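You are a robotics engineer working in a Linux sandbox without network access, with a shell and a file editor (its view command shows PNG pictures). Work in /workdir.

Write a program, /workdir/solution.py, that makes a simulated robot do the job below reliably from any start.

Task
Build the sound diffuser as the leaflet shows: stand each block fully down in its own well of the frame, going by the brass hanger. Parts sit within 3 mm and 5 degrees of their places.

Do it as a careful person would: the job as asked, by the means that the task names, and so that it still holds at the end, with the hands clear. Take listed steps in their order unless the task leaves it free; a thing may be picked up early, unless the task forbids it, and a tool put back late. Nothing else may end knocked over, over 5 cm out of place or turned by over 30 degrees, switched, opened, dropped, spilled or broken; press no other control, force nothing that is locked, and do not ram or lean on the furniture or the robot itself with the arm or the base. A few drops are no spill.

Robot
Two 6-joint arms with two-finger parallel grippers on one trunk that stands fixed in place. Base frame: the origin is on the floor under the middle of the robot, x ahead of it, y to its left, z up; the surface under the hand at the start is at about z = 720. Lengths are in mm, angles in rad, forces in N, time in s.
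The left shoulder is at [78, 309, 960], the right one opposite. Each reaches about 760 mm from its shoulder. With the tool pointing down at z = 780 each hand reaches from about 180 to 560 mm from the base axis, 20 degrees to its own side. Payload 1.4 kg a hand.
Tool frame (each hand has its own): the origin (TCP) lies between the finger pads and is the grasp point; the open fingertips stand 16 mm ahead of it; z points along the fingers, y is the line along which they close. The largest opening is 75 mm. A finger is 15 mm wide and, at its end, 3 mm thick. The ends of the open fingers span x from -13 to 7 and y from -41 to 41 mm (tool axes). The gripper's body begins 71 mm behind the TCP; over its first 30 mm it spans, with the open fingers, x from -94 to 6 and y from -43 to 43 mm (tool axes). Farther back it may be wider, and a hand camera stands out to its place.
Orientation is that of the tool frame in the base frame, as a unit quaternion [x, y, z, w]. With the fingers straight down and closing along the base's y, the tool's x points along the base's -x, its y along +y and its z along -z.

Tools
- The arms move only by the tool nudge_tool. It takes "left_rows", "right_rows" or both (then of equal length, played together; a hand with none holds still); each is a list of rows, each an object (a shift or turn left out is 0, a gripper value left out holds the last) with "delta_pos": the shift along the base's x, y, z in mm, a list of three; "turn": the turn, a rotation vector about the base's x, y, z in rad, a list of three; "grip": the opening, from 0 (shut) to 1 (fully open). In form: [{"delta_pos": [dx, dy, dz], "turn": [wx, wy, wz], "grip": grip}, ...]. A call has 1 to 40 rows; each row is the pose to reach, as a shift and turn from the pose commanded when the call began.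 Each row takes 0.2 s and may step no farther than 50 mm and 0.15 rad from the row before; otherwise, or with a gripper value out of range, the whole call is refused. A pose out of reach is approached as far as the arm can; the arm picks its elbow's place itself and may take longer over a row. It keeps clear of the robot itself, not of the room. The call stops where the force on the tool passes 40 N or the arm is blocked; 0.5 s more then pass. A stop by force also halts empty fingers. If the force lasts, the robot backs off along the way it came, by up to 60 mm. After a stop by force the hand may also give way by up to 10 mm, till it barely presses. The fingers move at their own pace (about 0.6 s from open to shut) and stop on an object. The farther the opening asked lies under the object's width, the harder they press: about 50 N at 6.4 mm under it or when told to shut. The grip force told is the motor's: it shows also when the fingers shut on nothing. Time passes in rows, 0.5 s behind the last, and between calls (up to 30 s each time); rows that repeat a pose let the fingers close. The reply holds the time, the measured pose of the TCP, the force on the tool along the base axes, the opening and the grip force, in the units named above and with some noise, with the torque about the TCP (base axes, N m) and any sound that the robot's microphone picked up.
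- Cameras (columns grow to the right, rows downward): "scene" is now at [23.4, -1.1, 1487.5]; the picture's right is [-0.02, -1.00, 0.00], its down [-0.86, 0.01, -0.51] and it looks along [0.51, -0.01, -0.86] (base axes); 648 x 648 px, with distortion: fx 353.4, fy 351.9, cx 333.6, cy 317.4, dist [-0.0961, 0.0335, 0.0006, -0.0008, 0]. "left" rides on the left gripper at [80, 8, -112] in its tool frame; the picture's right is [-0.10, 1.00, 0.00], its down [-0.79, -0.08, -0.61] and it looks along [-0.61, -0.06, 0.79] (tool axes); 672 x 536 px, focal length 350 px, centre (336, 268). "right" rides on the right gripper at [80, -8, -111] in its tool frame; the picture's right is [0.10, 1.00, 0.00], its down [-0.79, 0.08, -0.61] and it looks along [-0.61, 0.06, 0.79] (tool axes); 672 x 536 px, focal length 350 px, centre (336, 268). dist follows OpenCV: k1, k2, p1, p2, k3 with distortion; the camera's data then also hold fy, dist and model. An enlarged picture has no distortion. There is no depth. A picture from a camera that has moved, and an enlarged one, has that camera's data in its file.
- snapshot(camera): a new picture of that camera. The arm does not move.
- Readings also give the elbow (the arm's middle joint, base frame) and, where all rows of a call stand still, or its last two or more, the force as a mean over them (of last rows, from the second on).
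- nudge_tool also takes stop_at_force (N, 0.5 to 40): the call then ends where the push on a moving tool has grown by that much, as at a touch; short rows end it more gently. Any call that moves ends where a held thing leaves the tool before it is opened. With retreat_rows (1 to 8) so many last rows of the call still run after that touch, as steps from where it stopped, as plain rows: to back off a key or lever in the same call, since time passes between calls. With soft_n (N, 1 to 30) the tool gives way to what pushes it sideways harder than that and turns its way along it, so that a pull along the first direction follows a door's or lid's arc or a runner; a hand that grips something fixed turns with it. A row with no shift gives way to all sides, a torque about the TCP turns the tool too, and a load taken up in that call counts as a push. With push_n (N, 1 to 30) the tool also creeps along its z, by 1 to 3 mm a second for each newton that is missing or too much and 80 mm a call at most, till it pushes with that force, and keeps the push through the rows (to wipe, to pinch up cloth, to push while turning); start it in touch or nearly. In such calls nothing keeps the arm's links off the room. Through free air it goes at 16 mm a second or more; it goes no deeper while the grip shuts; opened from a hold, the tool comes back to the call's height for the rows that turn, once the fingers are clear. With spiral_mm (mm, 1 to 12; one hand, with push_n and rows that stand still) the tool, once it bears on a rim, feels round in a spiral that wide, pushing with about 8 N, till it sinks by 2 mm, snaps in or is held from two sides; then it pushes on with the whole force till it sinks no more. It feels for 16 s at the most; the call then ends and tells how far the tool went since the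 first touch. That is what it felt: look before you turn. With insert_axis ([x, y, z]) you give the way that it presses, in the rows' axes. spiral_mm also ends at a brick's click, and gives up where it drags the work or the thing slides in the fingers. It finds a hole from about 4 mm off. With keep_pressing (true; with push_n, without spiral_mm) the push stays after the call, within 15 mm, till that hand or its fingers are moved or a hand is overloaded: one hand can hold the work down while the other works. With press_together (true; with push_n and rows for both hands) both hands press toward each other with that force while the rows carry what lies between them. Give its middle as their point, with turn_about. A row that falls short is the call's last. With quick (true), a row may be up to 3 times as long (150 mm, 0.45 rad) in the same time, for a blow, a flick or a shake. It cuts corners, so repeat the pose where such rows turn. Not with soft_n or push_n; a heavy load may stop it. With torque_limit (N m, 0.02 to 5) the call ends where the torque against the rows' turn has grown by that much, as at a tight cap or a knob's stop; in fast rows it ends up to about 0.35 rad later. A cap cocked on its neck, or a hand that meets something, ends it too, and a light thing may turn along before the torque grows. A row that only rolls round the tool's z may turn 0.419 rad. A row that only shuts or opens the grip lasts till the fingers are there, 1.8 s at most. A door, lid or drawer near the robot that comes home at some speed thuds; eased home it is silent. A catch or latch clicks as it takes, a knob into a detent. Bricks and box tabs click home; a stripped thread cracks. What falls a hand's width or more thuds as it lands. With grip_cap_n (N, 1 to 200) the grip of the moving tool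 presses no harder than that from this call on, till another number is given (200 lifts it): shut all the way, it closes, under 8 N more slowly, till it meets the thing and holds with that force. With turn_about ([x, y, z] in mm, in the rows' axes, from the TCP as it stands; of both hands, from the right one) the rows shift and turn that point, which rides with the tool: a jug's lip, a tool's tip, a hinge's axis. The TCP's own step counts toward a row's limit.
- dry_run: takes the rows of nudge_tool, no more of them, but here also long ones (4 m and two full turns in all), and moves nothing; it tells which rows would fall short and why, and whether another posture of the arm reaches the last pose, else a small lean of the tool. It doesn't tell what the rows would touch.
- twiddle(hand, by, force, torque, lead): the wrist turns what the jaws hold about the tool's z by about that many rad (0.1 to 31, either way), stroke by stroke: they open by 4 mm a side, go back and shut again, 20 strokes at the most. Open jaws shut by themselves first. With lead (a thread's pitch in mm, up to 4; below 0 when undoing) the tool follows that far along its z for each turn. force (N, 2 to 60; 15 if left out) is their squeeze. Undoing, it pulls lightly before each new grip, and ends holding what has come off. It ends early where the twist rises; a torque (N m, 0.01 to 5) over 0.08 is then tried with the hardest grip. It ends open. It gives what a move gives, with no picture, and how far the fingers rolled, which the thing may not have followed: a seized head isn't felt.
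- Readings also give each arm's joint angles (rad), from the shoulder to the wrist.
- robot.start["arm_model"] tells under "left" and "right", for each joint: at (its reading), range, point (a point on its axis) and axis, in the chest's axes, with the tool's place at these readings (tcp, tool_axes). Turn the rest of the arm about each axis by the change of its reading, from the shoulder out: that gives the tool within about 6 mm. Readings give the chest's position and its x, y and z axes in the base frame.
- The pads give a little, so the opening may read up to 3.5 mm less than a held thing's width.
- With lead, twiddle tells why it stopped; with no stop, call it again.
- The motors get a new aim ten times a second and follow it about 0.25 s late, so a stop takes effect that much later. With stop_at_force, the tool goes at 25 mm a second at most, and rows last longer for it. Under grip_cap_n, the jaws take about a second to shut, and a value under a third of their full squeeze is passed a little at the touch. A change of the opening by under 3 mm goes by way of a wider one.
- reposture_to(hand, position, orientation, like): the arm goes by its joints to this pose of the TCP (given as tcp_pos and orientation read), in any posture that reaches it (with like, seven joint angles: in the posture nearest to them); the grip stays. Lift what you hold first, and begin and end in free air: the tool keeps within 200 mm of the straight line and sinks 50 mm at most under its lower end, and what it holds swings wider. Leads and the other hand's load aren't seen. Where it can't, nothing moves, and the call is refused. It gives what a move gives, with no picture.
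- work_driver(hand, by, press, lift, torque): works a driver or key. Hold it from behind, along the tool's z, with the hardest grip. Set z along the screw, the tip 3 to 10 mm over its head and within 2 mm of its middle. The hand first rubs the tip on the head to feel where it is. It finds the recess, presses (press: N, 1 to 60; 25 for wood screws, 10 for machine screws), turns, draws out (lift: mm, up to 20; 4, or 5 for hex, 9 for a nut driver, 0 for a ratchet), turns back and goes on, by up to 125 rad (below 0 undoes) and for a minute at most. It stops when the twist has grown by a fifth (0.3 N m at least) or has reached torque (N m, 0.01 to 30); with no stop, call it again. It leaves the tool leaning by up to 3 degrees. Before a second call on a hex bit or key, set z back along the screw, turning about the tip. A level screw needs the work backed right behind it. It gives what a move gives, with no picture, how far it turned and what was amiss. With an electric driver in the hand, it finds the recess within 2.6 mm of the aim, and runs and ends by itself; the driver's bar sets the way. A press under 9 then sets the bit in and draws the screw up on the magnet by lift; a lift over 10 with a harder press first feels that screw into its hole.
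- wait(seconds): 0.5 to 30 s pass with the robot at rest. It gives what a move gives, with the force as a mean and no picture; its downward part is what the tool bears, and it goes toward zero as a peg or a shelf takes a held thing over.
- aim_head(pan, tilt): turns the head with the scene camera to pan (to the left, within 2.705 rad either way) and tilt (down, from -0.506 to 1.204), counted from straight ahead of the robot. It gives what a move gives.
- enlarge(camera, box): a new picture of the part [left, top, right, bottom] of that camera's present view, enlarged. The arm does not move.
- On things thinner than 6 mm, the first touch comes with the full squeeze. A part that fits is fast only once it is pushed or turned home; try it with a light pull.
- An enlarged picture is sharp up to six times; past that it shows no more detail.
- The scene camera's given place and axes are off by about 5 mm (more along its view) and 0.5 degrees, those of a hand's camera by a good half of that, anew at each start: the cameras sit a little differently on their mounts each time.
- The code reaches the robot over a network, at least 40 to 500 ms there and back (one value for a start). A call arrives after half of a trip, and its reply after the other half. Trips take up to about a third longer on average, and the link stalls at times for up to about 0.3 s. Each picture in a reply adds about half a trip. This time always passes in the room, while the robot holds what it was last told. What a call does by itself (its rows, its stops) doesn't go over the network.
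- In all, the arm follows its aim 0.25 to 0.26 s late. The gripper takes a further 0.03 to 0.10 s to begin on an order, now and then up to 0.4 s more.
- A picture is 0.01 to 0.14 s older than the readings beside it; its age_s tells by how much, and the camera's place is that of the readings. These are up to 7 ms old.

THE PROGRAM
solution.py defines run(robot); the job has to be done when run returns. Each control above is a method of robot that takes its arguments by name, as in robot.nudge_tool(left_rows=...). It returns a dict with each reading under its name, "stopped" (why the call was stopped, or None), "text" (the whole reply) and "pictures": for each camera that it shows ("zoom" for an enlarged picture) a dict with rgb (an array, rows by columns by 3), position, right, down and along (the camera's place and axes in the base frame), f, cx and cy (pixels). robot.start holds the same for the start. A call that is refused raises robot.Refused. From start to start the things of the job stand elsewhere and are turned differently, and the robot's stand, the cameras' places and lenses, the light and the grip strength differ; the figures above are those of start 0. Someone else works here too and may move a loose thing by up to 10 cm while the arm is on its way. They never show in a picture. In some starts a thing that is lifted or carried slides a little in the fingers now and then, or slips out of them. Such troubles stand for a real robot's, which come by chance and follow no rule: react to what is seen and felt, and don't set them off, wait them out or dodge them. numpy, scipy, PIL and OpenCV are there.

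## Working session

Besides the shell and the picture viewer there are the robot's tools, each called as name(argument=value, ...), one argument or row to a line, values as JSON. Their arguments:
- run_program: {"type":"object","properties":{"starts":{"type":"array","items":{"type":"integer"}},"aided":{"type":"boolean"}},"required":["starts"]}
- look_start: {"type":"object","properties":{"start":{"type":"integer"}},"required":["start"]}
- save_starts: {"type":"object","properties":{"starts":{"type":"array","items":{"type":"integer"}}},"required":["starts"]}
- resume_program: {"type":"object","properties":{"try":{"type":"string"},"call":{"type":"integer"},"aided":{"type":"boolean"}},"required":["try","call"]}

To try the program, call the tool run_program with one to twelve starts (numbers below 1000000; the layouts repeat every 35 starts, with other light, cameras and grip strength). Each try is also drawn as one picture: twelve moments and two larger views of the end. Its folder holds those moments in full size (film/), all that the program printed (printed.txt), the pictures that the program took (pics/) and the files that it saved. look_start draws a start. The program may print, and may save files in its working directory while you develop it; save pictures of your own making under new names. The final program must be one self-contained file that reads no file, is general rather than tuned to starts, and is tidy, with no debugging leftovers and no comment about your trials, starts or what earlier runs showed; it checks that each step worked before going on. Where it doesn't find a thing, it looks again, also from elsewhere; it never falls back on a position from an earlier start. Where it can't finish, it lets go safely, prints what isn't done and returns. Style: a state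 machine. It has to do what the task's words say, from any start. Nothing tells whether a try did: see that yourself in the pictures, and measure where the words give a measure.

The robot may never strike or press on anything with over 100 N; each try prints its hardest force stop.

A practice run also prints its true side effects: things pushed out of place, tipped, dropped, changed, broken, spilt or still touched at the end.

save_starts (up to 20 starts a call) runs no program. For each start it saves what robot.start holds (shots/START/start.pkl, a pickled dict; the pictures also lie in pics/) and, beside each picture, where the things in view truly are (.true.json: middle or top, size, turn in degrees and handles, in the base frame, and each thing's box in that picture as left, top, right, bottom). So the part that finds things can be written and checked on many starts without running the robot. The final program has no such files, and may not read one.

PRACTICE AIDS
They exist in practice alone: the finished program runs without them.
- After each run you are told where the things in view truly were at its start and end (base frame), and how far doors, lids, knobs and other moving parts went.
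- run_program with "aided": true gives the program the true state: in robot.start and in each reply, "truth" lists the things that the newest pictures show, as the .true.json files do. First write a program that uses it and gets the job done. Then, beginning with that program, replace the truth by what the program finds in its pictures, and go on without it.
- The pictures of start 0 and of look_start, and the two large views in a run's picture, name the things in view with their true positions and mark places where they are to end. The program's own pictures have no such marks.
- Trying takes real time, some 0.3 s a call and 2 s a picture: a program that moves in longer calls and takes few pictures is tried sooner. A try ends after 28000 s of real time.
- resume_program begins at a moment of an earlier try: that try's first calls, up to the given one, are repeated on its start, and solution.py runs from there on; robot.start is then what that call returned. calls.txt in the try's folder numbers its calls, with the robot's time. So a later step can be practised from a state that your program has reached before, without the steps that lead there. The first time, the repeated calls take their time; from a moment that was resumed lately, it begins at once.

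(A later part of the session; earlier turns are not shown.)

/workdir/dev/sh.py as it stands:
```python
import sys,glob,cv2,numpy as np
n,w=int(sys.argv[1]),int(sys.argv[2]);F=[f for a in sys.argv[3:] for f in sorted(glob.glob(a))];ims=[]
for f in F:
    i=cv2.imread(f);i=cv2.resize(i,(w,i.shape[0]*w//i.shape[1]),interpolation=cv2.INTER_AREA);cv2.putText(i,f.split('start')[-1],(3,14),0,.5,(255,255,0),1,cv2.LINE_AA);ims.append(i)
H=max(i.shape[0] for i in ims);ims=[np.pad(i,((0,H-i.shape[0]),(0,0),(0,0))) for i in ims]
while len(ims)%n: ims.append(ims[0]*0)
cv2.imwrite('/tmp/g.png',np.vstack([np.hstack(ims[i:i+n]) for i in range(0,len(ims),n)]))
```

run_program(
  starts=[0,1,2,3,4,5,7,9,13,14,17,18],
  aided=true,
)

```text
start 0: the program ran to its end; ended at 537 s after 369 calls; force stops 0; side effects: none; picture: runs/011_start0/film.png
truly, at the start (base frame, mm): diffuser frame middle [498.0, -127.0, 738.0], turned -89.0 degrees; red diffuser block middle [588.0, 78.0, 775.0], turned 44.0 degrees; yellow diffuser block middle [446.0, 238.0, 750.0], turned -30.0 degrees; blue diffuser block middle [537.0, 235.0, 760.0], turned 94.0 degrees; brown diffuser block middle [452.0, 114.0, 745.0], turned 167.0 degrees; blue diffuser block middle [527.0, -349.0, 765.0], turned -88.0 degrees; yellow diffuser block middle [342.0, -272.0, 750.0], turned -10.0 degrees; yellow diffuser block middle [516.0, 58.0, 755.0], turned -90.0 degrees; red diffuser block middle [501.0, -277.0, 775.0], turned 100.0 degrees; brown diffuser block middle [451.0, -352.0, 745.0], turned -88.0 degrees; orange t-shirt middle [648.0, 372.0, 755.0], its own corners (two of the hem, then the upper outer ends) [[653.0, 452.0, 722.0], [671.0, 377.0, 721.0], [550.0, 355.0,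 721.0], [721.0, 432.0, 723.0]], the middle of its top edge [596.0, 280.0, 722.0], 17% lying open; square block tray middle [488.0, -312.0, 726.0], turned -88.0 degrees
truly, at the end (base frame, mm): diffuser frame middle [496.0, -128.0, 738.0], turned -90.0 degrees; red diffuser block middle [459.0, -128.0, 788.0], turned 90.0 degrees; yellow diffuser block middle [459.0, -77.0, 768.0], turned 0.0 degrees; blue diffuser block middle [510.0, -128.0, 778.0], turned 0.0 degrees; brown diffuser block middle [459.0, -178.0, 758.0], turned 180.0 degrees; blue diffuser block middle [560.0, -178.0, 778.0], turned 0.0 degrees; yellow diffuser block middle [560.0, -127.0, 768.0], turned 0.0 degrees; yellow diffuser block middle [510.0, -178.0, 768.0], turned -89.0 degrees; red diffuser block middle [560.0, -78.0, 788.0], turned 90.0 degrees; brown diffuser block middle [509.0, -78.0, 758.0], turned -90.0 degrees; square block tray middle [488.0, -312.0, 726.0], turned -88.0 degrees; orange t-shirt middle [648.0, 372.0, 755.0], its own corners (two of the hem, then the upper outer ends) [[653.0, 452.0, 722.0], [671.0, 377.0, 721.0], [550.0, 355.0, 721.0], [721.0, 432.0, 723.0]], the middle of its top edge [596.0, 280.0, 722.0], 17% lying open

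start 1: the program ran to its end; ended at 544 s after 372 calls; force stops 0; side effects: none; picture: runs/011_start1/film.png
truly, at the start (base frame, mm): diffuser frame middle [521.0, -101.0, 738.0], turned -77.0 degrees; red diffuser block middle [625.0, 222.0, 770.0], turned 126.0 degrees; yellow diffuser block middle [355.0, 140.0, 750.0], turned -34.0 degrees; blue diffuser block middle [441.0, 237.0, 760.0], turned 131.0 degrees; brown diffuser block middle [428.0, 93.0, 745.0], turned -3.0 degrees; blue diffuser block middle [546.0, -344.0, 765.0], turned -82.0 degrees; yellow diffuser block middle [348.0, -227.0, 750.0], turned 24.0 degrees; yellow diffuser block middle [516.0, 58.0, 755.0], turned -90.0 degrees; red diffuser block middle [489.0, -276.0, 775.0], turned 12.0 degrees; brown diffuser block middle [343.0, -390.0, 740.0], turned 81.0 degrees; square block tray middle [504.0, -312.0, 726.0], turned -82.0 degrees; orange t-shirt middle [648.0, 372.0, 755.0], its own corners (two of the hem, then the upper outer ends) [[653.0, 452.0, 722.0], [671.0, 377.0, 721.0], [550.0, 355.0, 721.0], [721.0, 432.0, 723.0]], the middle of its top edge [596.0, 280.0, 722.0], 17% lying open; long block tray middle [516.0, 96.0, 726.0], turned -90.0 degrees
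truly, at the end (base frame, mm): diffuser frame middle [521.0, -101.0, 738.0], turned -77.0 degrees; red diffuser block middle [485.0, -108.0, 788.0], turned 12.0 degrees; yellow diffuser block middle [584.0, -86.0, 768.0], turned -78.0 degrees; blue diffuser block middle [534.0, -97.0, 778.0], turned 103.0 degrees; brown diffuser block middle [497.0, -158.0, 758.0], turned -78.0 degrees; blue diffuser block middle [594.0, -135.0, 778.0], turned 13.0 degrees; yellow diffuser block middle [545.0, -146.0, 768.0], turned 13.0 degrees; yellow diffuser block middle [474.0, -59.0, 768.0], turned 13.0 degrees; red diffuser block middle [572.0, -38.0, 788.0], turned 13.0 degrees; brown diffuser block middle [523.0, -48.0, 758.0], turned 103.0 degrees; square block tray middle [504.0, -312.0, 726.0], turned -82.0 degrees; orange t-shirt middle [648.0, 372.0, 755.0], its own corners (two of the hem, then the upper outer ends) [[653.0, 452.0, 722.0], [671.0, 377.0, 721.0], [550.0, 355.0, 721.0], [721.0, 432.0, 723.0]], the middle of its top edge [596.0, 280.0, 722.0], 17% lying open

start 2: the program ran to its end; ended at 655 s after 405 calls; force stops 0; side effects: none; picture: runs/011_start2/film.png
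truly, at the start (base frame, mm): diffuser frame middle [500.0, -143.0, 738.0], turned -89.0 degrees; red diffuser block middle [583.0, 29.0, 775.0], turned 12.0 degrees; yellow diffuser block middle [348.0, 143.0, 750.0], turned -133.0 degrees; blue diffuser block middle [554.0, 148.0, 760.0], turned 12.0 degrees; brown diffuser block middle [347.0, 47.0, 740.0], turned 172.0 degrees; blue diffuser block middle [522.0, -393.0, 765.0], turned -89.0 degrees; yellow diffuser block middle [444.0, -318.0, 755.0], turned -89.0 degrees; yellow diffuser block middle [486.0, 8.0, 755.0], turned 134.0 degrees; red diffuser block middle [520.0, -317.0, 775.0], turned -89.0 degrees; brown diffuser block middle [354.0, -445.0, 740.0], turned 112.0 degrees; square block tray middle [483.0, -356.0, 726.0], turned -89.0 degrees; orange t-shirt middle [648.0, 322.0, 755.0], its own corners (two of the hem, then the upper outer ends) [[653.0, 402.0, 722.0], [671.0, 327.0, 721.0], [550.0, 305.0, 721.0], [721.0, 382.0, 723.0]], the middle of its top edge [596.0, 230.0, 722.0], 17% lying open; long block tray middle [516.0, 46.0, 726.0], turned -90.0 degrees
truly, at the end (base frame, mm): diffuser frame middle [500.0, -143.0, 738.0], turned -89.0 degrees; red diffuser block middle [463.0, -144.0, 788.0], turned 1.0 degrees; yellow diffuser block middle [515.0, -193.0, 768.0], turned -179.0 degrees; blue diffuser block middle [514.0, -142.0, 778.0], turned -89.0 degrees; brown diffuser block middle [513.0, -92.0, 758.0], turned 91.0 degrees; blue diffuser block middle [565.0, -192.0, 778.0], turned -89.0 degrees; yellow diffuser block middle [463.0, -94.0, 768.0], turned -88.0 degrees; yellow diffuser block middle [564.0, -142.0, 768.0], turned 91.0 degrees; red diffuser block middle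 [563.0, -92.0, 788.0], turned -89.0 degrees; brown diffuser block middle [465.0, -194.0, 758.0], turned -179.0 degrees; square block tray middle [483.0, -356.0, 726.0], turned -89.0 degrees; orange t-shirt middle [648.0, 322.0, 755.0], its own corners (two of the hem, then the upper outer ends) [[653.0, 402.0, 722.0], [671.0, 327.0, 721.0], [550.0, 305.0, 721.0], [721.0, 382.0, 723.0]], the middle of its top edge [596.0, 230.0, 722.0], 17% lying open

start 3: the program ran to its end; ended at 696 s after 440 calls; force stops 0; side effects: none; picture: runs/011_start3/film.png
truly, at the start (base frame, mm): diffuser frame middle [594.0, -49.0, 738.0], turned -173.0 degrees; red diffuser block middle [634.0, 126.0, 775.0], turned -64.0 degrees; yellow diffuser block middle [489.0, 184.0, 755.0], turned -90.0 degrees; blue diffuser block middle [566.0, 184.0, 765.0], turned -90.0 degrees; brown diffuser block middle [458.0, 25.0, 740.0], turned 0.0 degrees; blue diffuser block middle [578.0, -430.0, 760.0], turned 143.0 degrees; yellow diffuser block middle [492.0, -216.0, 755.0], turned -90.0 degrees; yellow diffuser block middle [566.0, 108.0, 755.0], turned -90.0 degrees; red diffuser block middle [568.0, -216.0, 775.0], turned -90.0 degrees; brown diffuser block middle [379.0, -286.0, 740.0], turned 174.0 degrees; square block tray middle [530.0, -254.0, 726.0], turned -90.0 degrees; orange t-shirt middle [698.0, 422.0, 755.0], its own corners (two of the hem, then the upper outer ends) [[703.0, 502.0, 722.0], [721.0, 427.0, 721.0], [600.0, 405.0, 721.0], [771.0, 482.0, 723.0]], the middle of its top edge [646.0, 330.0, 722.0], 17% lying open; white patch plug middle [766.0, -334.0, 732.0], turned -90.0 degrees
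truly, at the end (base frame, mm): diffuser frame middle [594.0, -49.0, 738.0], turned -173.0 degrees; red diffuser block middle [602.0, 194.0, 752.0], turned 153.0 degrees; yellow diffuser block middle [602.0, -113.0, 768.0], turned -173.0 degrees; blue diffuser block middle [552.0, -118.0, 778.0], turned -173.0 degrees; brown diffuser block middle [540.0, -19.0, 758.0], turned 7.0 degrees; blue diffuser block middle [596.0, -63.0, 778.0], turned -173.0 degrees; yellow diffuser block middle [640.0, -8.0, 768.0], turned -83.0 degrees; yellow diffuser block middle [546.0, -69.0, 768.0], turned -174.0 degrees; red diffuser block middle [652.0, -107.0, 788.0], turned -84.0 degrees; brown diffuser block middle [646.0, -58.0, 758.0], turned -174.0 degrees
Not done: these blocks are not fully down in their wells: red

start 4: the program ran to its end; ended at 498 s after 297 calls; force stops 0; side effects: none; picture: runs/011_start4/film.png
truly, at the start (base frame, mm): diffuser frame middle [568.0, -37.0, 738.0], turned -86.0 degrees; red diffuser block middle [642.0, 164.0, 775.0], turned -88.0 degrees; yellow diffuser block middle [398.0, 192.0, 750.0], turned 96.0 degrees; blue diffuser block middle [554.0, 201.0, 765.0], turned -65.0 degrees; brown diffuser block middle [489.0, 121.0, 745.0], turned -88.0 degrees; blue diffuser block middle [605.0, -447.0, 760.0], turned 113.0 degrees; yellow diffuser block middle [492.0, -216.0, 755.0], turned -90.0 degrees; yellow diffuser block middle [554.0, 121.0, 755.0], turned 177.0 degrees; red diffuser block middle [568.0, -216.0, 775.0], turned -90.0 degrees; brown diffuser block middle [349.0, -287.0, 740.0], turned -43.0 degrees; orange t-shirt middle [698.0, 422.0, 755.0], its own corners (two of the hem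, then the upper outer ends) [[703.0, 502.0, 722.0], [721.0, 427.0, 721.0], [600.0, 405.0, 721.0], [771.0, 482.0, 723.0]], the middle of its top edge [646.0, 330.0, 722.0], 17% lying open; square block tray middle [530.0, -254.0, 726.0], turned -90.0 degrees
truly, at the end (base frame, mm): diffuser frame middle [568.0, -37.0, 738.0], turned -86.0 degrees; red diffuser block middle [628.0, 17.0, 788.0], turned -86.0 degrees; yellow diffuser block middle [585.0, -87.0, 768.0], turned 4.0 degrees; blue diffuser block middle [582.0, -37.0, 778.0], turned -86.0 degrees; brown diffuser block middle [578.0, 14.0, 758.0], turned -86.0 degrees; blue diffuser block middle [636.0, -83.0, 778.0], turned 94.0 degrees; yellow diffuser block middle [633.0, -32.0, 768.0], turned -86.0 degrees; yellow diffuser block middle [529.0, 11.0, 768.0], turned -86.0 degrees; red diffuser block middle [532.0, -40.0, 788.0], turned -86.0 degrees; brown diffuser block middle [535.0, -90.0, 758.0], turned -86.0 degrees; orange t-shirt middle [698.0, 422.0, 755.0], its own corners (two of the hem, then the upper outer ends) [[703.0, 502.0, 722.0], [721.0, 427.0, 721.0], [600.0, 405.0, 721.0], [771.0, 482.0, 723.0]], the middle of its top edge [646.0, 330.0, 722.0], 17% lying open

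start 5: the program ran to its end; ended at 1313 s after 944 calls; force stops 0; side effects: none; picture: runs/011_start5/film.png
truly, at the start (base frame, mm): diffuser frame middle [521.0, -83.0, 738.0], turned -93.0 degrees; red diffuser block middle [593.0, 96.0, 775.0], turned -90.0 degrees; yellow diffuser block middle [476.0, 242.0, 750.0], turned 177.0 degrees; blue diffuser block middle [516.0, 134.0, 765.0], turned -90.0 degrees; brown diffuser block middle [439.0, 58.0, 745.0], turned -90.0 degrees; blue diffuser block middle [515.0, -331.0, 765.0], turned 0.0 degrees; yellow diffuser block middle [346.0, -265.0, 750.0], turned -150.0 degrees; yellow diffuser block middle [516.0, 58.0, 755.0], turned -90.0 degrees; red diffuser block middle [525.0, -273.0, 775.0], turned -94.0 degrees; brown diffuser block middle [448.0, -309.0, 745.0], turned -14.0 degrees; orange t-shirt middle [648.0, 372.0, 755.0], its own corners (two of the hem, then the upper outer ends) [[653.0, 452.0, 722.0], [671.0, 377.0, 721.0], [550.0, 355.0, 721.0], [721.0, 432.0, 723.0]], the middle of its top edge [596.0, 280.0, 722.0], 17% lying open; square block tray middle [485.0, -309.0, 726.0], turned -94.0 degrees
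truly, at the end (base frame, mm): diffuser frame middle [519.0, -83.0, 738.0], turned -93.0 degrees; red diffuser block middle [593.0, 96.0, 775.0], turned -90.0 degrees; yellow diffuser block middle [476.0, 242.0, 750.0], turned 177.0 degrees; blue diffuser block middle [516.0, 134.0, 765.0], turned -90.0 degrees; brown diffuser block middle [536.0, -34.0, 758.0], turned -93.0 degrees; blue diffuser block middle [517.0, -331.0, 765.0], turned -2.0 degrees; yellow diffuser block middle [584.0, -87.0, 768.0], turned 177.0 degrees; yellow diffuser block middle [527.0, -145.0, 783.0], turned -79.0 degrees; red diffuser block middle [525.0, -273.0, 775.0], turned -94.0 degrees; brown diffuser block middle [480.0, -132.0, 758.0], turned -3.0 degrees; square block tray middle [485.0, -309.0, 726.0], turned -94.0 degrees; orange t-shirt middle [648.0, 372.0, 755.0], its own corners (two of the hem, then the upper outer ends) [[653.0, 452.0, 722.0], [671.0, 377.0, 721.0], [550.0, 355.0, 721.0], [721.0, 432.0, 723.0]], the middle of its top edge [596.0, 280.0, 722.0], 17% lying open
Not done: these blocks are not fully down in their wells: yellow, yellow, blue, blue, red, red

start 7: the program ran to its end; ended at 635 s after 441 calls; force stops 0; side effects: none; picture: runs/011_start7/film.png
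truly, at the start (base frame, mm): diffuser frame middle [531.0, -113.0, 738.0], turned -85.0 degrees; red diffuser block middle [593.0, 96.0, 775.0], turned -90.0 degrees; yellow diffuser block middle [469.0, 228.0, 750.0], turned -171.0 degrees; blue diffuser block middle [516.0, 134.0, 765.0], turned -90.0 degrees; brown diffuser block middle [362.0, 96.0, 740.0], turned 91.0 degrees; blue diffuser block middle [519.0, -347.0, 765.0], turned -92.0 degrees; yellow diffuser block middle [332.0, -242.0, 750.0], turned -88.0 degrees; yellow diffuser block middle [516.0, 58.0, 755.0], turned -90.0 degrees; red diffuser block middle [522.0, -271.0, 775.0], turned -92.0 degrees; brown diffuser block middle [452.0, -311.0, 745.0], turned 161.0 degrees; orange t-shirt middle [648.0, 372.0, 755.0], its own corners (two of the hem, then the upper outer ends) [[653.0, 452.0, 722.0], [671.0, 377.0, 721.0], [550.0, 355.0, 721.0], [721.0, 432.0, 723.0]], the middle of its top edge [596.0, 280.0, 722.0], 17% lying open; square block tray middle [482.0, -308.0, 726.0], turned -92.0 degrees
truly, at the end (base frame, mm): diffuser frame middle [531.0, -113.0, 738.0], turned -85.0 degrees; red diffuser block middle [496.0, -116.0, 788.0], turned -175.0 degrees; yellow diffuser block middle [549.0, -162.0, 768.0], turned 95.0 degrees; blue diffuser block middle [545.0, -112.0, 778.0], turned -176.0 degrees; brown diffuser block middle [541.0, -62.0, 758.0], turned 4.0 degrees; blue diffuser block middle [600.0, -158.0, 778.0], turned -85.0 degrees; yellow diffuser block middle [595.0, -108.0, 768.0], turned -85.0 degrees; yellow diffuser block middle [491.0, -66.0, 768.0], turned 5.0 degrees; red diffuser block middle [591.0, -58.0, 788.0], turned -85.0 degrees; brown diffuser block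 middle [499.0, -166.0, 758.0], turned 95.0 degrees; square block tray middle [482.0, -308.0, 726.0], turned -92.0 degrees; orange t-shirt middle [648.0, 372.0, 755.0], its own corners (two of the hem, then the upper outer ends) [[653.0, 452.0, 722.0], [671.0, 377.0, 721.0], [550.0, 355.0, 721.0], [721.0, 432.0, 723.0]], the middle of its top edge [596.0, 280.0, 722.0], 17% lying open

start 9: the program ran to its end; ended at 764 s after 434 calls; force stops 0; side effects: none; picture: runs/011_start9/film.png
truly, at the start (base frame, mm): diffuser frame middle [537.0, -53.0, 738.0], turned -90.0 degrees; red diffuser block middle [579.0, 109.0, 775.0], turned 81.0 degrees; yellow diffuser block middle [385.0, 266.0, 750.0], turned 155.0 degrees; blue diffuser block middle [542.0, 299.0, 760.0], turned 154.0 degrees; brown diffuser block middle [435.0, 146.0, 745.0], turned 175.0 degrees; blue diffuser block middle [518.0, -292.0, 765.0], turned -90.0 degrees; yellow diffuser block middle [327.0, -207.0, 750.0], turned -20.0 degrees; yellow diffuser block middle [516.0, 108.0, 755.0], turned -90.0 degrees; red diffuser block middle [487.0, -220.0, 775.0], turned -178.0 degrees; brown diffuser block middle [448.0, -286.0, 745.0], turned -105.0 degrees; square block tray middle [480.0, -254.0, 726.0], turned -90.0 degrees; orange t-shirt middle [648.0, 422.0, 755.0], its own corners (two of the hem, then the upper outer ends) [[653.0, 502.0, 722.0], [671.0, 427.0, 721.0], [550.0, 405.0, 721.0], [721.0, 482.0, 723.0]], the middle of its top edge [596.0, 330.0, 722.0], 17% lying open
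truly, at the end (base frame, mm): diffuser frame middle [539.0, -55.0, 738.0], turned -93.0 degrees; red diffuser block middle [579.0, 109.0, 775.0], turned 81.0 degrees; yellow diffuser block middle [551.0, -106.0, 768.0], turned 88.0 degrees; blue diffuser block middle [542.0, 299.0, 760.0], turned 154.0 degrees; brown diffuser block middle [555.0, -6.0, 758.0], turned 177.0 degrees; blue diffuser block middle [518.0, -292.0, 765.0], turned -90.0 degrees; yellow diffuser block middle [500.0, -3.0, 778.0], turned -3.0 degrees; yellow diffuser block middle [603.0, -58.0, 768.0], turned -93.0 degrees; red diffuser block middle [487.0, -220.0, 775.0], turned -178.0 degrees; brown diffuser block middle [501.0, -104.0, 758.0], turned 177.0 degrees; orange t-shirt middle [648.0, 422.0, 755.0], its own corners (two of the hem, then the upper outer ends) [[653.0, 502.0, 722.0], [671.0, 427.0, 721.0], [550.0, 405.0, 721.0], [721.0, 482.0, 723.0]], the middle of its top edge [596.0, 330.0, 722.0], 17% lying open; square block tray middle [480.0, -254.0, 726.0], turned -90.0 degrees
Not done: these blocks are not fully down in their wells: yellow, blue, blue, red, red

start 13: the program ran to its end; ended at 189 s after 124 calls; force stops 0; side effects: none; picture: runs/011_start13/film.png
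truly, at the start (base frame, mm): diffuser frame middle [543.0, -121.0, 738.0], turned -86.0 degrees; red diffuser block middle [605.0, 113.0, 775.0], turned -4.0 degrees; yellow diffuser block middle [339.0, 135.0, 750.0], turned -91.0 degrees; blue diffuser block middle [501.0, 247.0, 760.0], turned 79.0 degrees; brown diffuser block middle [343.0, 64.0, 740.0], turned 141.0 degrees; blue diffuser block middle [509.0, -335.0, 765.0], turned -163.0 degrees; yellow diffuser block middle [347.0, -270.0, 750.0], turned -112.0 degrees; yellow diffuser block middle [514.0, 81.0, 755.0], turned -105.0 degrees; red diffuser block middle [518.0, -266.0, 775.0], turned -90.0 degrees; brown diffuser block middle [339.0, -393.0, 740.0], turned 38.0 degrees; long block tray middle [516.0, 96.0, 726.0], turned -90.0 degrees; square block tray middle [480.0, -304.0, 726.0], turned -90.0 degrees
truly, at the end (base frame, mm): diffuser frame middle [544.0, -120.0, 738.0], turned -86.0 degrees; red diffuser block middle [605.0, 113.0, 775.0], turned -4.0 degrees; yellow diffuser block middle [339.0, 135.0, 750.0], turned -91.0 degrees; blue diffuser block middle [501.0, 247.0, 760.0], turned 79.0 degrees; brown diffuser block middle [511.0, -172.0, 758.0], turned -177.0 degrees; blue diffuser block middle [509.0, -335.0, 765.0], turned -163.0 degrees; yellow diffuser block middle [602.0, -116.0, 777.0], turned -86.0 degrees; yellow diffuser block middle [514.0, 81.0, 755.0], turned -105.0 degrees; red diffuser block middle [518.0, -266.0, 775.0], turned -90.0 degrees; brown diffuser block middle [555.0, -69.0, 758.0], turned 94.0 degrees; square block tray middle [480.0, -304.0, 726.0], turned -90.0 degrees; orange t-shirt middle [648.0, 372.0, 755.0], its own corners (two of the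 hem, then the upper outer ends) [[653.0, 452.0, 722.0], [671.0, 377.0, 721.0], [550.0, 355.0, 721.0], [721.0, 432.0, 723.0]], the middle of its top edge [596.0, 280.0, 722.0], 17% lying open
Not done: these blocks are not fully down in their wells: yellow, yellow, yellow, blue, blue, red, red

start 14: the program ran to its end; ended at 1312 s after 651 calls; force stops 0; side effects: none; picture: runs/011_start14/film.png
truly, at the start (base frame, mm): diffuser frame middle [518.0, -133.0, 738.0], turned -89.0 degrees; red diffuser block middle [656.0, 136.0, 775.0], turned 127.0 degrees; yellow diffuser block middle [500.0, 135.0, 755.0], turned -88.0 degrees; blue diffuser block middle [574.0, 123.0, 765.0], turned -179.0 degrees; brown diffuser block middle [408.0, 15.0, 740.0], turned 145.0 degrees; blue diffuser block middle [508.0, -420.0, 760.0], turned 55.0 degrees; yellow diffuser block middle [492.0, -266.0, 755.0], turned -90.0 degrees; yellow diffuser block middle [580.0, 62.0, 755.0], turned -88.0 degrees; red diffuser block middle [568.0, -266.0, 775.0], turned -90.0 degrees; brown diffuser block middle [403.0, -349.0, 740.0], turned 121.0 degrees; square block tray middle [530.0, -304.0, 726.0], turned -90.0 degrees
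truly, at the end (base frame, mm): diffuser frame middle [518.0, -133.0, 738.0], turned -89.0 degrees; red diffuser block middle [656.0, 136.0, 775.0], turned 127.0 degrees; yellow diffuser block middle [533.0, -183.0, 768.0], turned -89.0 degrees; blue diffuser block middle [574.0, 123.0, 765.0], turned -179.0 degrees; brown diffuser block middle [532.0, -83.0, 758.0], turned 91.0 degrees; blue diffuser block middle [508.0, -420.0, 760.0], turned 55.0 degrees; yellow diffuser block middle [582.0, -132.0, 768.0], turned -89.0 degrees; yellow diffuser block middle [580.0, 62.0, 755.0], turned -88.0 degrees; red diffuser block middle [568.0, -266.0, 775.0], turned -90.0 degrees; brown diffuser block middle [482.0, -184.0, 758.0], turned -179.0 degrees; square block tray middle [530.0, -304.0, 726.0], turned -90.0 degrees
Not done: these blocks are not fully down in their wells: yellow, blue, blue, red, red

start 17: the program ran to its end; ended at 90 s after 53 calls; force stops 0; side effects: none; picture: runs/011_start17/film.png
truly, at the start (base frame, mm): diffuser frame middle [605.0, -111.0, 738.0], turned 90.0 degrees; red diffuser block middle [618.0, 58.0, 775.0], turned -154.0 degrees; yellow diffuser block middle [393.0, 128.0, 750.0], turned -40.0 degrees; blue diffuser block middle [566.0, 134.0, 765.0], turned -90.0 degrees; brown diffuser block middle [431.0, -124.0, 740.0], turned -6.0 degrees; blue diffuser block middle [544.0, -419.0, 760.0], turned 1.0 degrees; yellow diffuser block middle [406.0, -268.0, 750.0], turned 105.0 degrees; yellow diffuser block middle [524.0, 65.0, 755.0], turned -119.0 degrees; red diffuser block middle [550.0, -342.0, 775.0], turned -85.0 degrees; brown diffuser block middle [480.0, -409.0, 740.0], turned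 -80.0 degrees; orange t-shirt middle [698.0, 372.0, 755.0], its own corners (two of the hem, then the upper outer ends) [[703.0, 453.0, 722.0], [721.0, 377.0, 721.0], [600.0, 356.0, 721.0], [771.0, 433.0, 723.0]], the middle of its top edge [645.0, 280.0, 722.0], 17% lying open
truly, at the end (base frame, mm): diffuser frame middle [605.0, -111.0, 738.0], turned 90.0 degrees; red diffuser block middle [618.0, 58.0, 775.0], turned -154.0 degrees; yellow diffuser block middle [393.0, 128.0, 750.0], turned -40.0 degrees; blue diffuser block middle [566.0, 134.0, 765.0], turned -90.0 degrees; brown diffuser block middle [431.0, -124.0, 740.0], turned -6.0 degrees; blue diffuser block middle [544.0, -419.0, 760.0], turned 1.0 degrees; yellow diffuser block middle [406.0, -268.0, 750.0], turned 105.0 degrees; yellow diffuser block middle [524.0, 65.0, 755.0], turned -119.0 degrees; red diffuser block middle [550.0, -342.0, 775.0], turned -85.0 degrees; brown diffuser block middle [480.0, -409.0, 740.0], turned -80.0 degrees; square block tray middle [530.0, -304.0, 726.0], turned -90.0 degrees
Not found: hanger
Not done: the blocks could not be given their wells.

start 18: the program ran to its end; ended at 1126 s after 720 calls; force stops 0; side effects: none; picture: runs/011_start18/film.png
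truly, at the start (base frame, mm): diffuser frame middle [588.0, -35.0, 738.0], turned -89.0 degrees; red diffuser block middle [643.0, 146.0, 775.0], turned -90.0 degrees; yellow diffuser block middle [374.0, 238.0, 750.0], turned 151.0 degrees; blue diffuser block middle [566.0, 184.0, 765.0], turned -90.0 degrees; brown diffuser block middle [406.0, 151.0, 740.0], turned -159.0 degrees; blue diffuser block middle [568.0, -292.0, 765.0], turned -90.0 degrees; yellow diffuser block middle [402.0, -232.0, 750.0], turned -151.0 degrees; yellow diffuser block middle [566.0, 108.0, 755.0], turned -90.0 degrees; red diffuser block middle [524.0, -225.0, 775.0], turned -168.0 degrees; brown diffuser block middle [492.0, -292.0, 745.0], turned -90.0 degrees; orange t-shirt middle [698.0, 422.0, 755.0], its own corners (two of the hem, then the upper outer ends) [[703.0, 502.0, 722.0], [721.0, 427.0, 721.0], [600.0, 405.0, 721.0], [771.0, 482.0, 723.0]], the middle of its top edge [646.0, 330.0, 722.0], 17% lying open; square block tray middle [530.0, -254.0, 726.0], turned -90.0 degrees
truly, at the end (base frame, mm): diffuser frame middle [533.0, -37.0, 738.0], turned -107.0 degrees; red diffuser block middle [643.0, 146.0, 775.0], turned -90.0 degrees; yellow diffuser block middle [595.0, -55.0, 768.0], turned 73.0 degrees; blue diffuser block middle [566.0, 184.0, 765.0], turned -90.0 degrees; brown diffuser block middle [561.0, 6.0, 758.0], turned 163.0 degrees; blue diffuser block middle [568.0, -292.0, 765.0], turned -90.0 degrees; yellow diffuser block middle [378.0, 280.0, 750.0], turned -136.0 degrees; yellow diffuser block middle [566.0, 108.0, 755.0], turned -90.0 degrees; red diffuser block middle [524.0, -225.0, 775.0], turned -168.0 degrees; brown diffuser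 block middle [482.0, -75.0, 760.0], turned 163.0 degrees; orange t-shirt middle [698.0, 422.0, 755.0], its own corners (two of the hem, then the upper outer ends) [[703.0, 502.0, 722.0], [721.0, 427.0, 721.0], [600.0, 405.0, 721.0], [771.0, 482.0, 723.0]], the middle of its top edge [646.0, 330.0, 722.0], 17% lying open
Not done: these blocks are not fully down in their wells: yellow, yellow, blue, blue, red, red
```

```bash
cd /workdir; tail -n 32 runs/011_start13/log.txt | cut -c1-220
```

```text
 133 slid? 9 11 (23, 4) [-1.2 -0.0 -7.9 -0.3 2.1 -0.0]
 133 d031 s0.5 *wo98 *ye87 br89 in [-0.1 -0.0 -0.2] G [0.0 -0.2 18.3 36.9] foot [-1.9 0.6 -16.4] rot [-0.3 2.0 0.1] Fz1 ERR [0.3 0.5 -8.4] t0
 137 slid? 8 20 (21, 12) [11.4 0.0 -0.0 -0.8 7.5 0.1]
 137 d032 s0.6 *wo100 *ye73 br98 in [-0.4 0.1 -0.7] G [-14.1 0.6 17.0 43.5] foot [7.6 1.3 30.6] rot [-0.5 7.1 0.3] Fz0 ERR [12.5 0.3 -8.6] t2
 140 slid? 24 10 (30, 7) [-2.2 0.2 1.0 0.0 2.4 0.1]
 140 d033 s0.3 *wo99 *ye77 br97 in [0.1 0.2 0.0] G [-14.1 1.1 16.8 43.9] foot [0.1 0.5 34.1] rot [0.4 0.5 -0.2] Fz0 ERR [13.6 -0.0 -6.9] t9
 143 slid? 22 11 (22, 10) [-3.3 0.2 1.5 0.4 3.1 0.0]
 143 d034 s0.3 *wo91 *ye75 br77 in [0.1 -0.2 0.2] G [-14.0 1.1 16.8 44.0] foot [0.2 0.5 5.4] rot [-0.1 -0.1 -0.1] Fz1 ERR [13.4 -0.8 -7.6] t9
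 145 slid? 6 13 (14, 10) [7.0 0.2 0.6 -0.3 2.6 0.4]
 145 d035 s2.0 *wo87 br94 *ye59 br92 in [0.2 0.9 1.5] G [-14.0 1.1 16.7 43.9] foot [-0.6 0.1 -4.5] rot [-0.3 -0.3 0.4] Fz9 ERR [13.5 -0.1 -6.5] t9
 147 slid? -19 25 (19, 6) [5.4 -0.7 9.1 -0.1 0.2 0.3]
 147 d036 s1.4 *wo68 br94 *ye80 br93 in [0.4 0.5 0.9] G [-19.6 2.4 7.7 44.2] foot [13.1 0.6 1.1] rot [-0.3 -1.8 0.8] Fz11 ERR [21.4 -0.9 1.1] t1
 152 slid? 10 15 (9, 19) [-10.2 0.1 -4.4 0.9 -13.9 -0.0]
 152 d037 s1.9 *wo76 *ye62 br93 in [-0.4 -1.3 -2.1] G [-19.4 2.6 7.7 44.3] foot [1.7 -3.0 32.8] rot [-0.6 -0.1 0.4] Fz0 ERR [20.9 -1.1 0.8] t0
 155 slid? 4 18 (8, 15) [-8.4 0.4 -2.0 0.4 -6.5 0.1]
 155 d038 s0.3 *wo71 br89 *ye55 br90 in [0.2 -0.3 0.1] G [-19.3 2.6 7.8 44.4] foot [-0.8 -0.9 2.3] rot [-0.1 0.1 0.0] Fz2 ERR [20.5 -1.2 0.3] t0
 157 d039 s2.4 *wo68 br95 *ye83 br89 in [0.7 0.2 1.6] G [-19.3 2.6 7.6 44.4] foot [6.6 -0.4 0.8] rot [-0.1 -1.6 -0.5] Fz10 ERR [21.0 -1.7 0.8] t2
 161 slid? 11 15 (22, 12) [-10.6 0.4 -4.7 0.7 -14.5 0.2]
 161 d040 s1.1 *wo76 *ye63 br95 in [-0.6 -0.2 -1.3] G [-19.3 2.6 7.6 44.6] foot [1.3 -2.4 33.3] rot [-0.6 -0.2 -0.6] Fz1 ERR [20.4 -1.4 0.3] t0
 164 slid? -1 15 (29, 1) [-13.9 1.1 -4.9 0.2 17.0 0.1]
 164 d041 s0.5 *wo93 br94 *ye98 br93 in [-0.2 0.5 -0.0] G [-9.0 0.8 10.4 61.6] foot [-25.2 1.8 -0.4] rot [0.3 17.5 0.2] Fz1 ERR [7.1 -0.6 -4.8] t1
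 169 slid? 16 7 (18, 7) [-0.2 0.0 1.4 0.2 -6.3 0.1]
 169 d042 s0.8 *wo94 *ye76 br95 in [-0.0 -0.6 -0.9] G [-9.7 0.8 11.7 60.7] foot [0.9 2.4 30.0] rot [0.7 -0.2 0.3] Fz1 ERR [9.1 -0.3 -4.0] t16
 172 d043 s0.3 *wo96 *ye86 br80 in [-0.2 0.2 -0.3] G [-9.8 0.8 11.7 60.7] foot [0.9 0.7 2.3] rot [0.2 -0.5 0.1] Fz1 ERR [8.9 -0.6 -3.7] t17
 173 slid? 3 8 (11, 4) [-0.6 0.3 -1.2 -0.3 4.8 -0.1]
 173 d044 s0.5 *wo88 *ye64 br88 in [-0.1 0.2 -0.2] G [-9.7 0.8 11.8 60.7] foot [1.1 0.3 -7.3] rot [0.1 -0.6 0.1] Fz2 ERR [9.0 -0.1 -4.3] t17
 175 slid? 1 7 (6, 5) [-1.6 0.2 -0.9 -0.2 0.4 -0.0]
 175 d045 s0.8 *wo92 *ye57 br88 in [0.3 -0.2 0.5] G [-9.7 0.8 11.8 60.7] foot [3.0 0.4 -12.5] rot [-0.0 -0.9 -0.1] Fz6 ERR [8.8 0.2 -3.5] t17
 180 d046 s0.7 *wo95 *ye83 br97 in [-0.3 -0.3 -0.8] G [-9.7 0.8 11.7 60.7] foot [-0.2 -0.7 33.6] rot [-0.5 0.1 -0.1] Fz0 ERR [9.1 -0.7 -4.4] t16
 180 == CARRY #121
 180 == GIVE_UP #121
 184 STOP right 15 stopped in row 13 (right hand): the force on the tool changed by as much as was asked; the [-0.9 -0.6 0.6] 44.20
```

```bash
cd /workdir; grep -c "slid?" runs/011_*/log.txt | tr '\n' ' '; grep -h TEXT runs/011_*/log.txt | cut -c1-150 | head; grep -h STOP runs/011_*/log.txt | sed 's/.*hand): //' | cut -c1-45 | sort | uniq -c; grep -c RECOVER runs/011_*/log.txt | tr '\n' ' '
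```

```text
runs/011_start0/log.txt:25 runs/011_start1/log.txt:24 runs/011_start13/log.txt:17 runs/011_start14/log.txt:9 runs/011_start17/log.txt:0 runs/011_start18/log.txt:22 runs/011_start2/log.txt:24 runs/011_start3/log.txt:31 runs/011_start4/log.txt:6 runs/011_start5/log.txt:126 runs/011_start7/log.txt:27 runs/011_start9/log.txt:24  277 TEXT ['stops so far: 1']
 278 TEXT ['stops so far: 2']
 279 TEXT ['stops so far: 2']
 281 TEXT ['stops so far: 2']
 284 TEXT ['stops so far: 2']
 287 TEXT ['stops so far: 2']
 291 TEXT ['stops so far: 2']
 294 TEXT ['stops so far: 2']
 297 TEXT ['stops so far: 2']
 298 TEXT ['stops so far: 2']
      2 the arm was blocked (hand on the robot's body
     12 the force on the tool changed by as much as w
      3 the held thing left the tool; the commanded p
runs/011_start0/log.txt:0 runs/011_start1/log.txt:0 runs/011_start13/log.txt:0 runs/011_start14/log.txt:0 runs/011_start17/log.txt:0 runs/011_start18/log.txt:0 runs/011_start2/log.txt:1 runs/011_start3/log.txt:1 runs/011_start4/log.txt:0 runs/011_start5/log.txt:0 runs/011_start7/log.txt:1 runs/011_start9/log.txt:0 
```

```bash
cd /workdir; tail -n 44 runs/011_start13/log.txt | head -12| cut -c1-220; cd runs/011_start13; python3 ../../dev/sh.py 3 600 d027_look.jpg d029_look.jpg d030_look.jpg d031_look.jpg d032_look.jpg d033_look.jpg
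```

```text
 118 at grasp [0.3 -0.8 -0.1 0.1 0.2 -0.2]
 120 slid? 23 11 (29, 8) [8.8 -4.0 -7.6 4.0 10.7 0.1]
 120 d027 s1.3 *wo95 br95 *ye75 re95 bl97 in [-1.1 -1.1 -0.8] G [-0.9 -0.0 10.6 34.4] ERR [0.8 -3.2 -0.9] t1
 120 == CARRY #79
 120 carry right yellow->(1, 0) (l34 d19.4 x-0.9 dr0 c0.4)
 125 slid? 23 11 (28, 9) [11.3 -0.0 -9.0 -1.3 12.1 0.0]
 125 d028 s0.5 *wo100 *ye75 br100 in [0.0 -0.7 -0.5] G [-0.9 -0.0 10.6 34.5] foot [5.1 0.6 46.1] rot [0.4 -0.7 0.0] Fz0 ERR [2.0 0.1 -0.9] t1
 125 == INSERT #81
 128 slid? 23 11 (27, 9) [10.5 -0.2 -8.6 -1.1 9.4 0.0]
 128 d029 s0.5 *wo99 *ye75 br98 in [-0.0 0.1 0.4] G [-0.7 -0.1 10.5 34.6] foot [-3.4 -1.1 34.1] rot [-0.1 0.9 0.2] Fz0 ERR [1.3 -0.3 -0.9] t1
 130 slid? 23 11 (26, 4) [2.7 0.2 -8.6 -1.9 22.2 -0.1]
 130 d030 s0.3 *wo99 *ye75 br87 in [0.2 -0.2 0.1] G [-0.6 -0.1 10.4 34.7] foot [-0.9 0.9 2.8] rot [0.1 0.4 0.3] Fz1 ERR [1.6 -0.4 -1.2] t0
```

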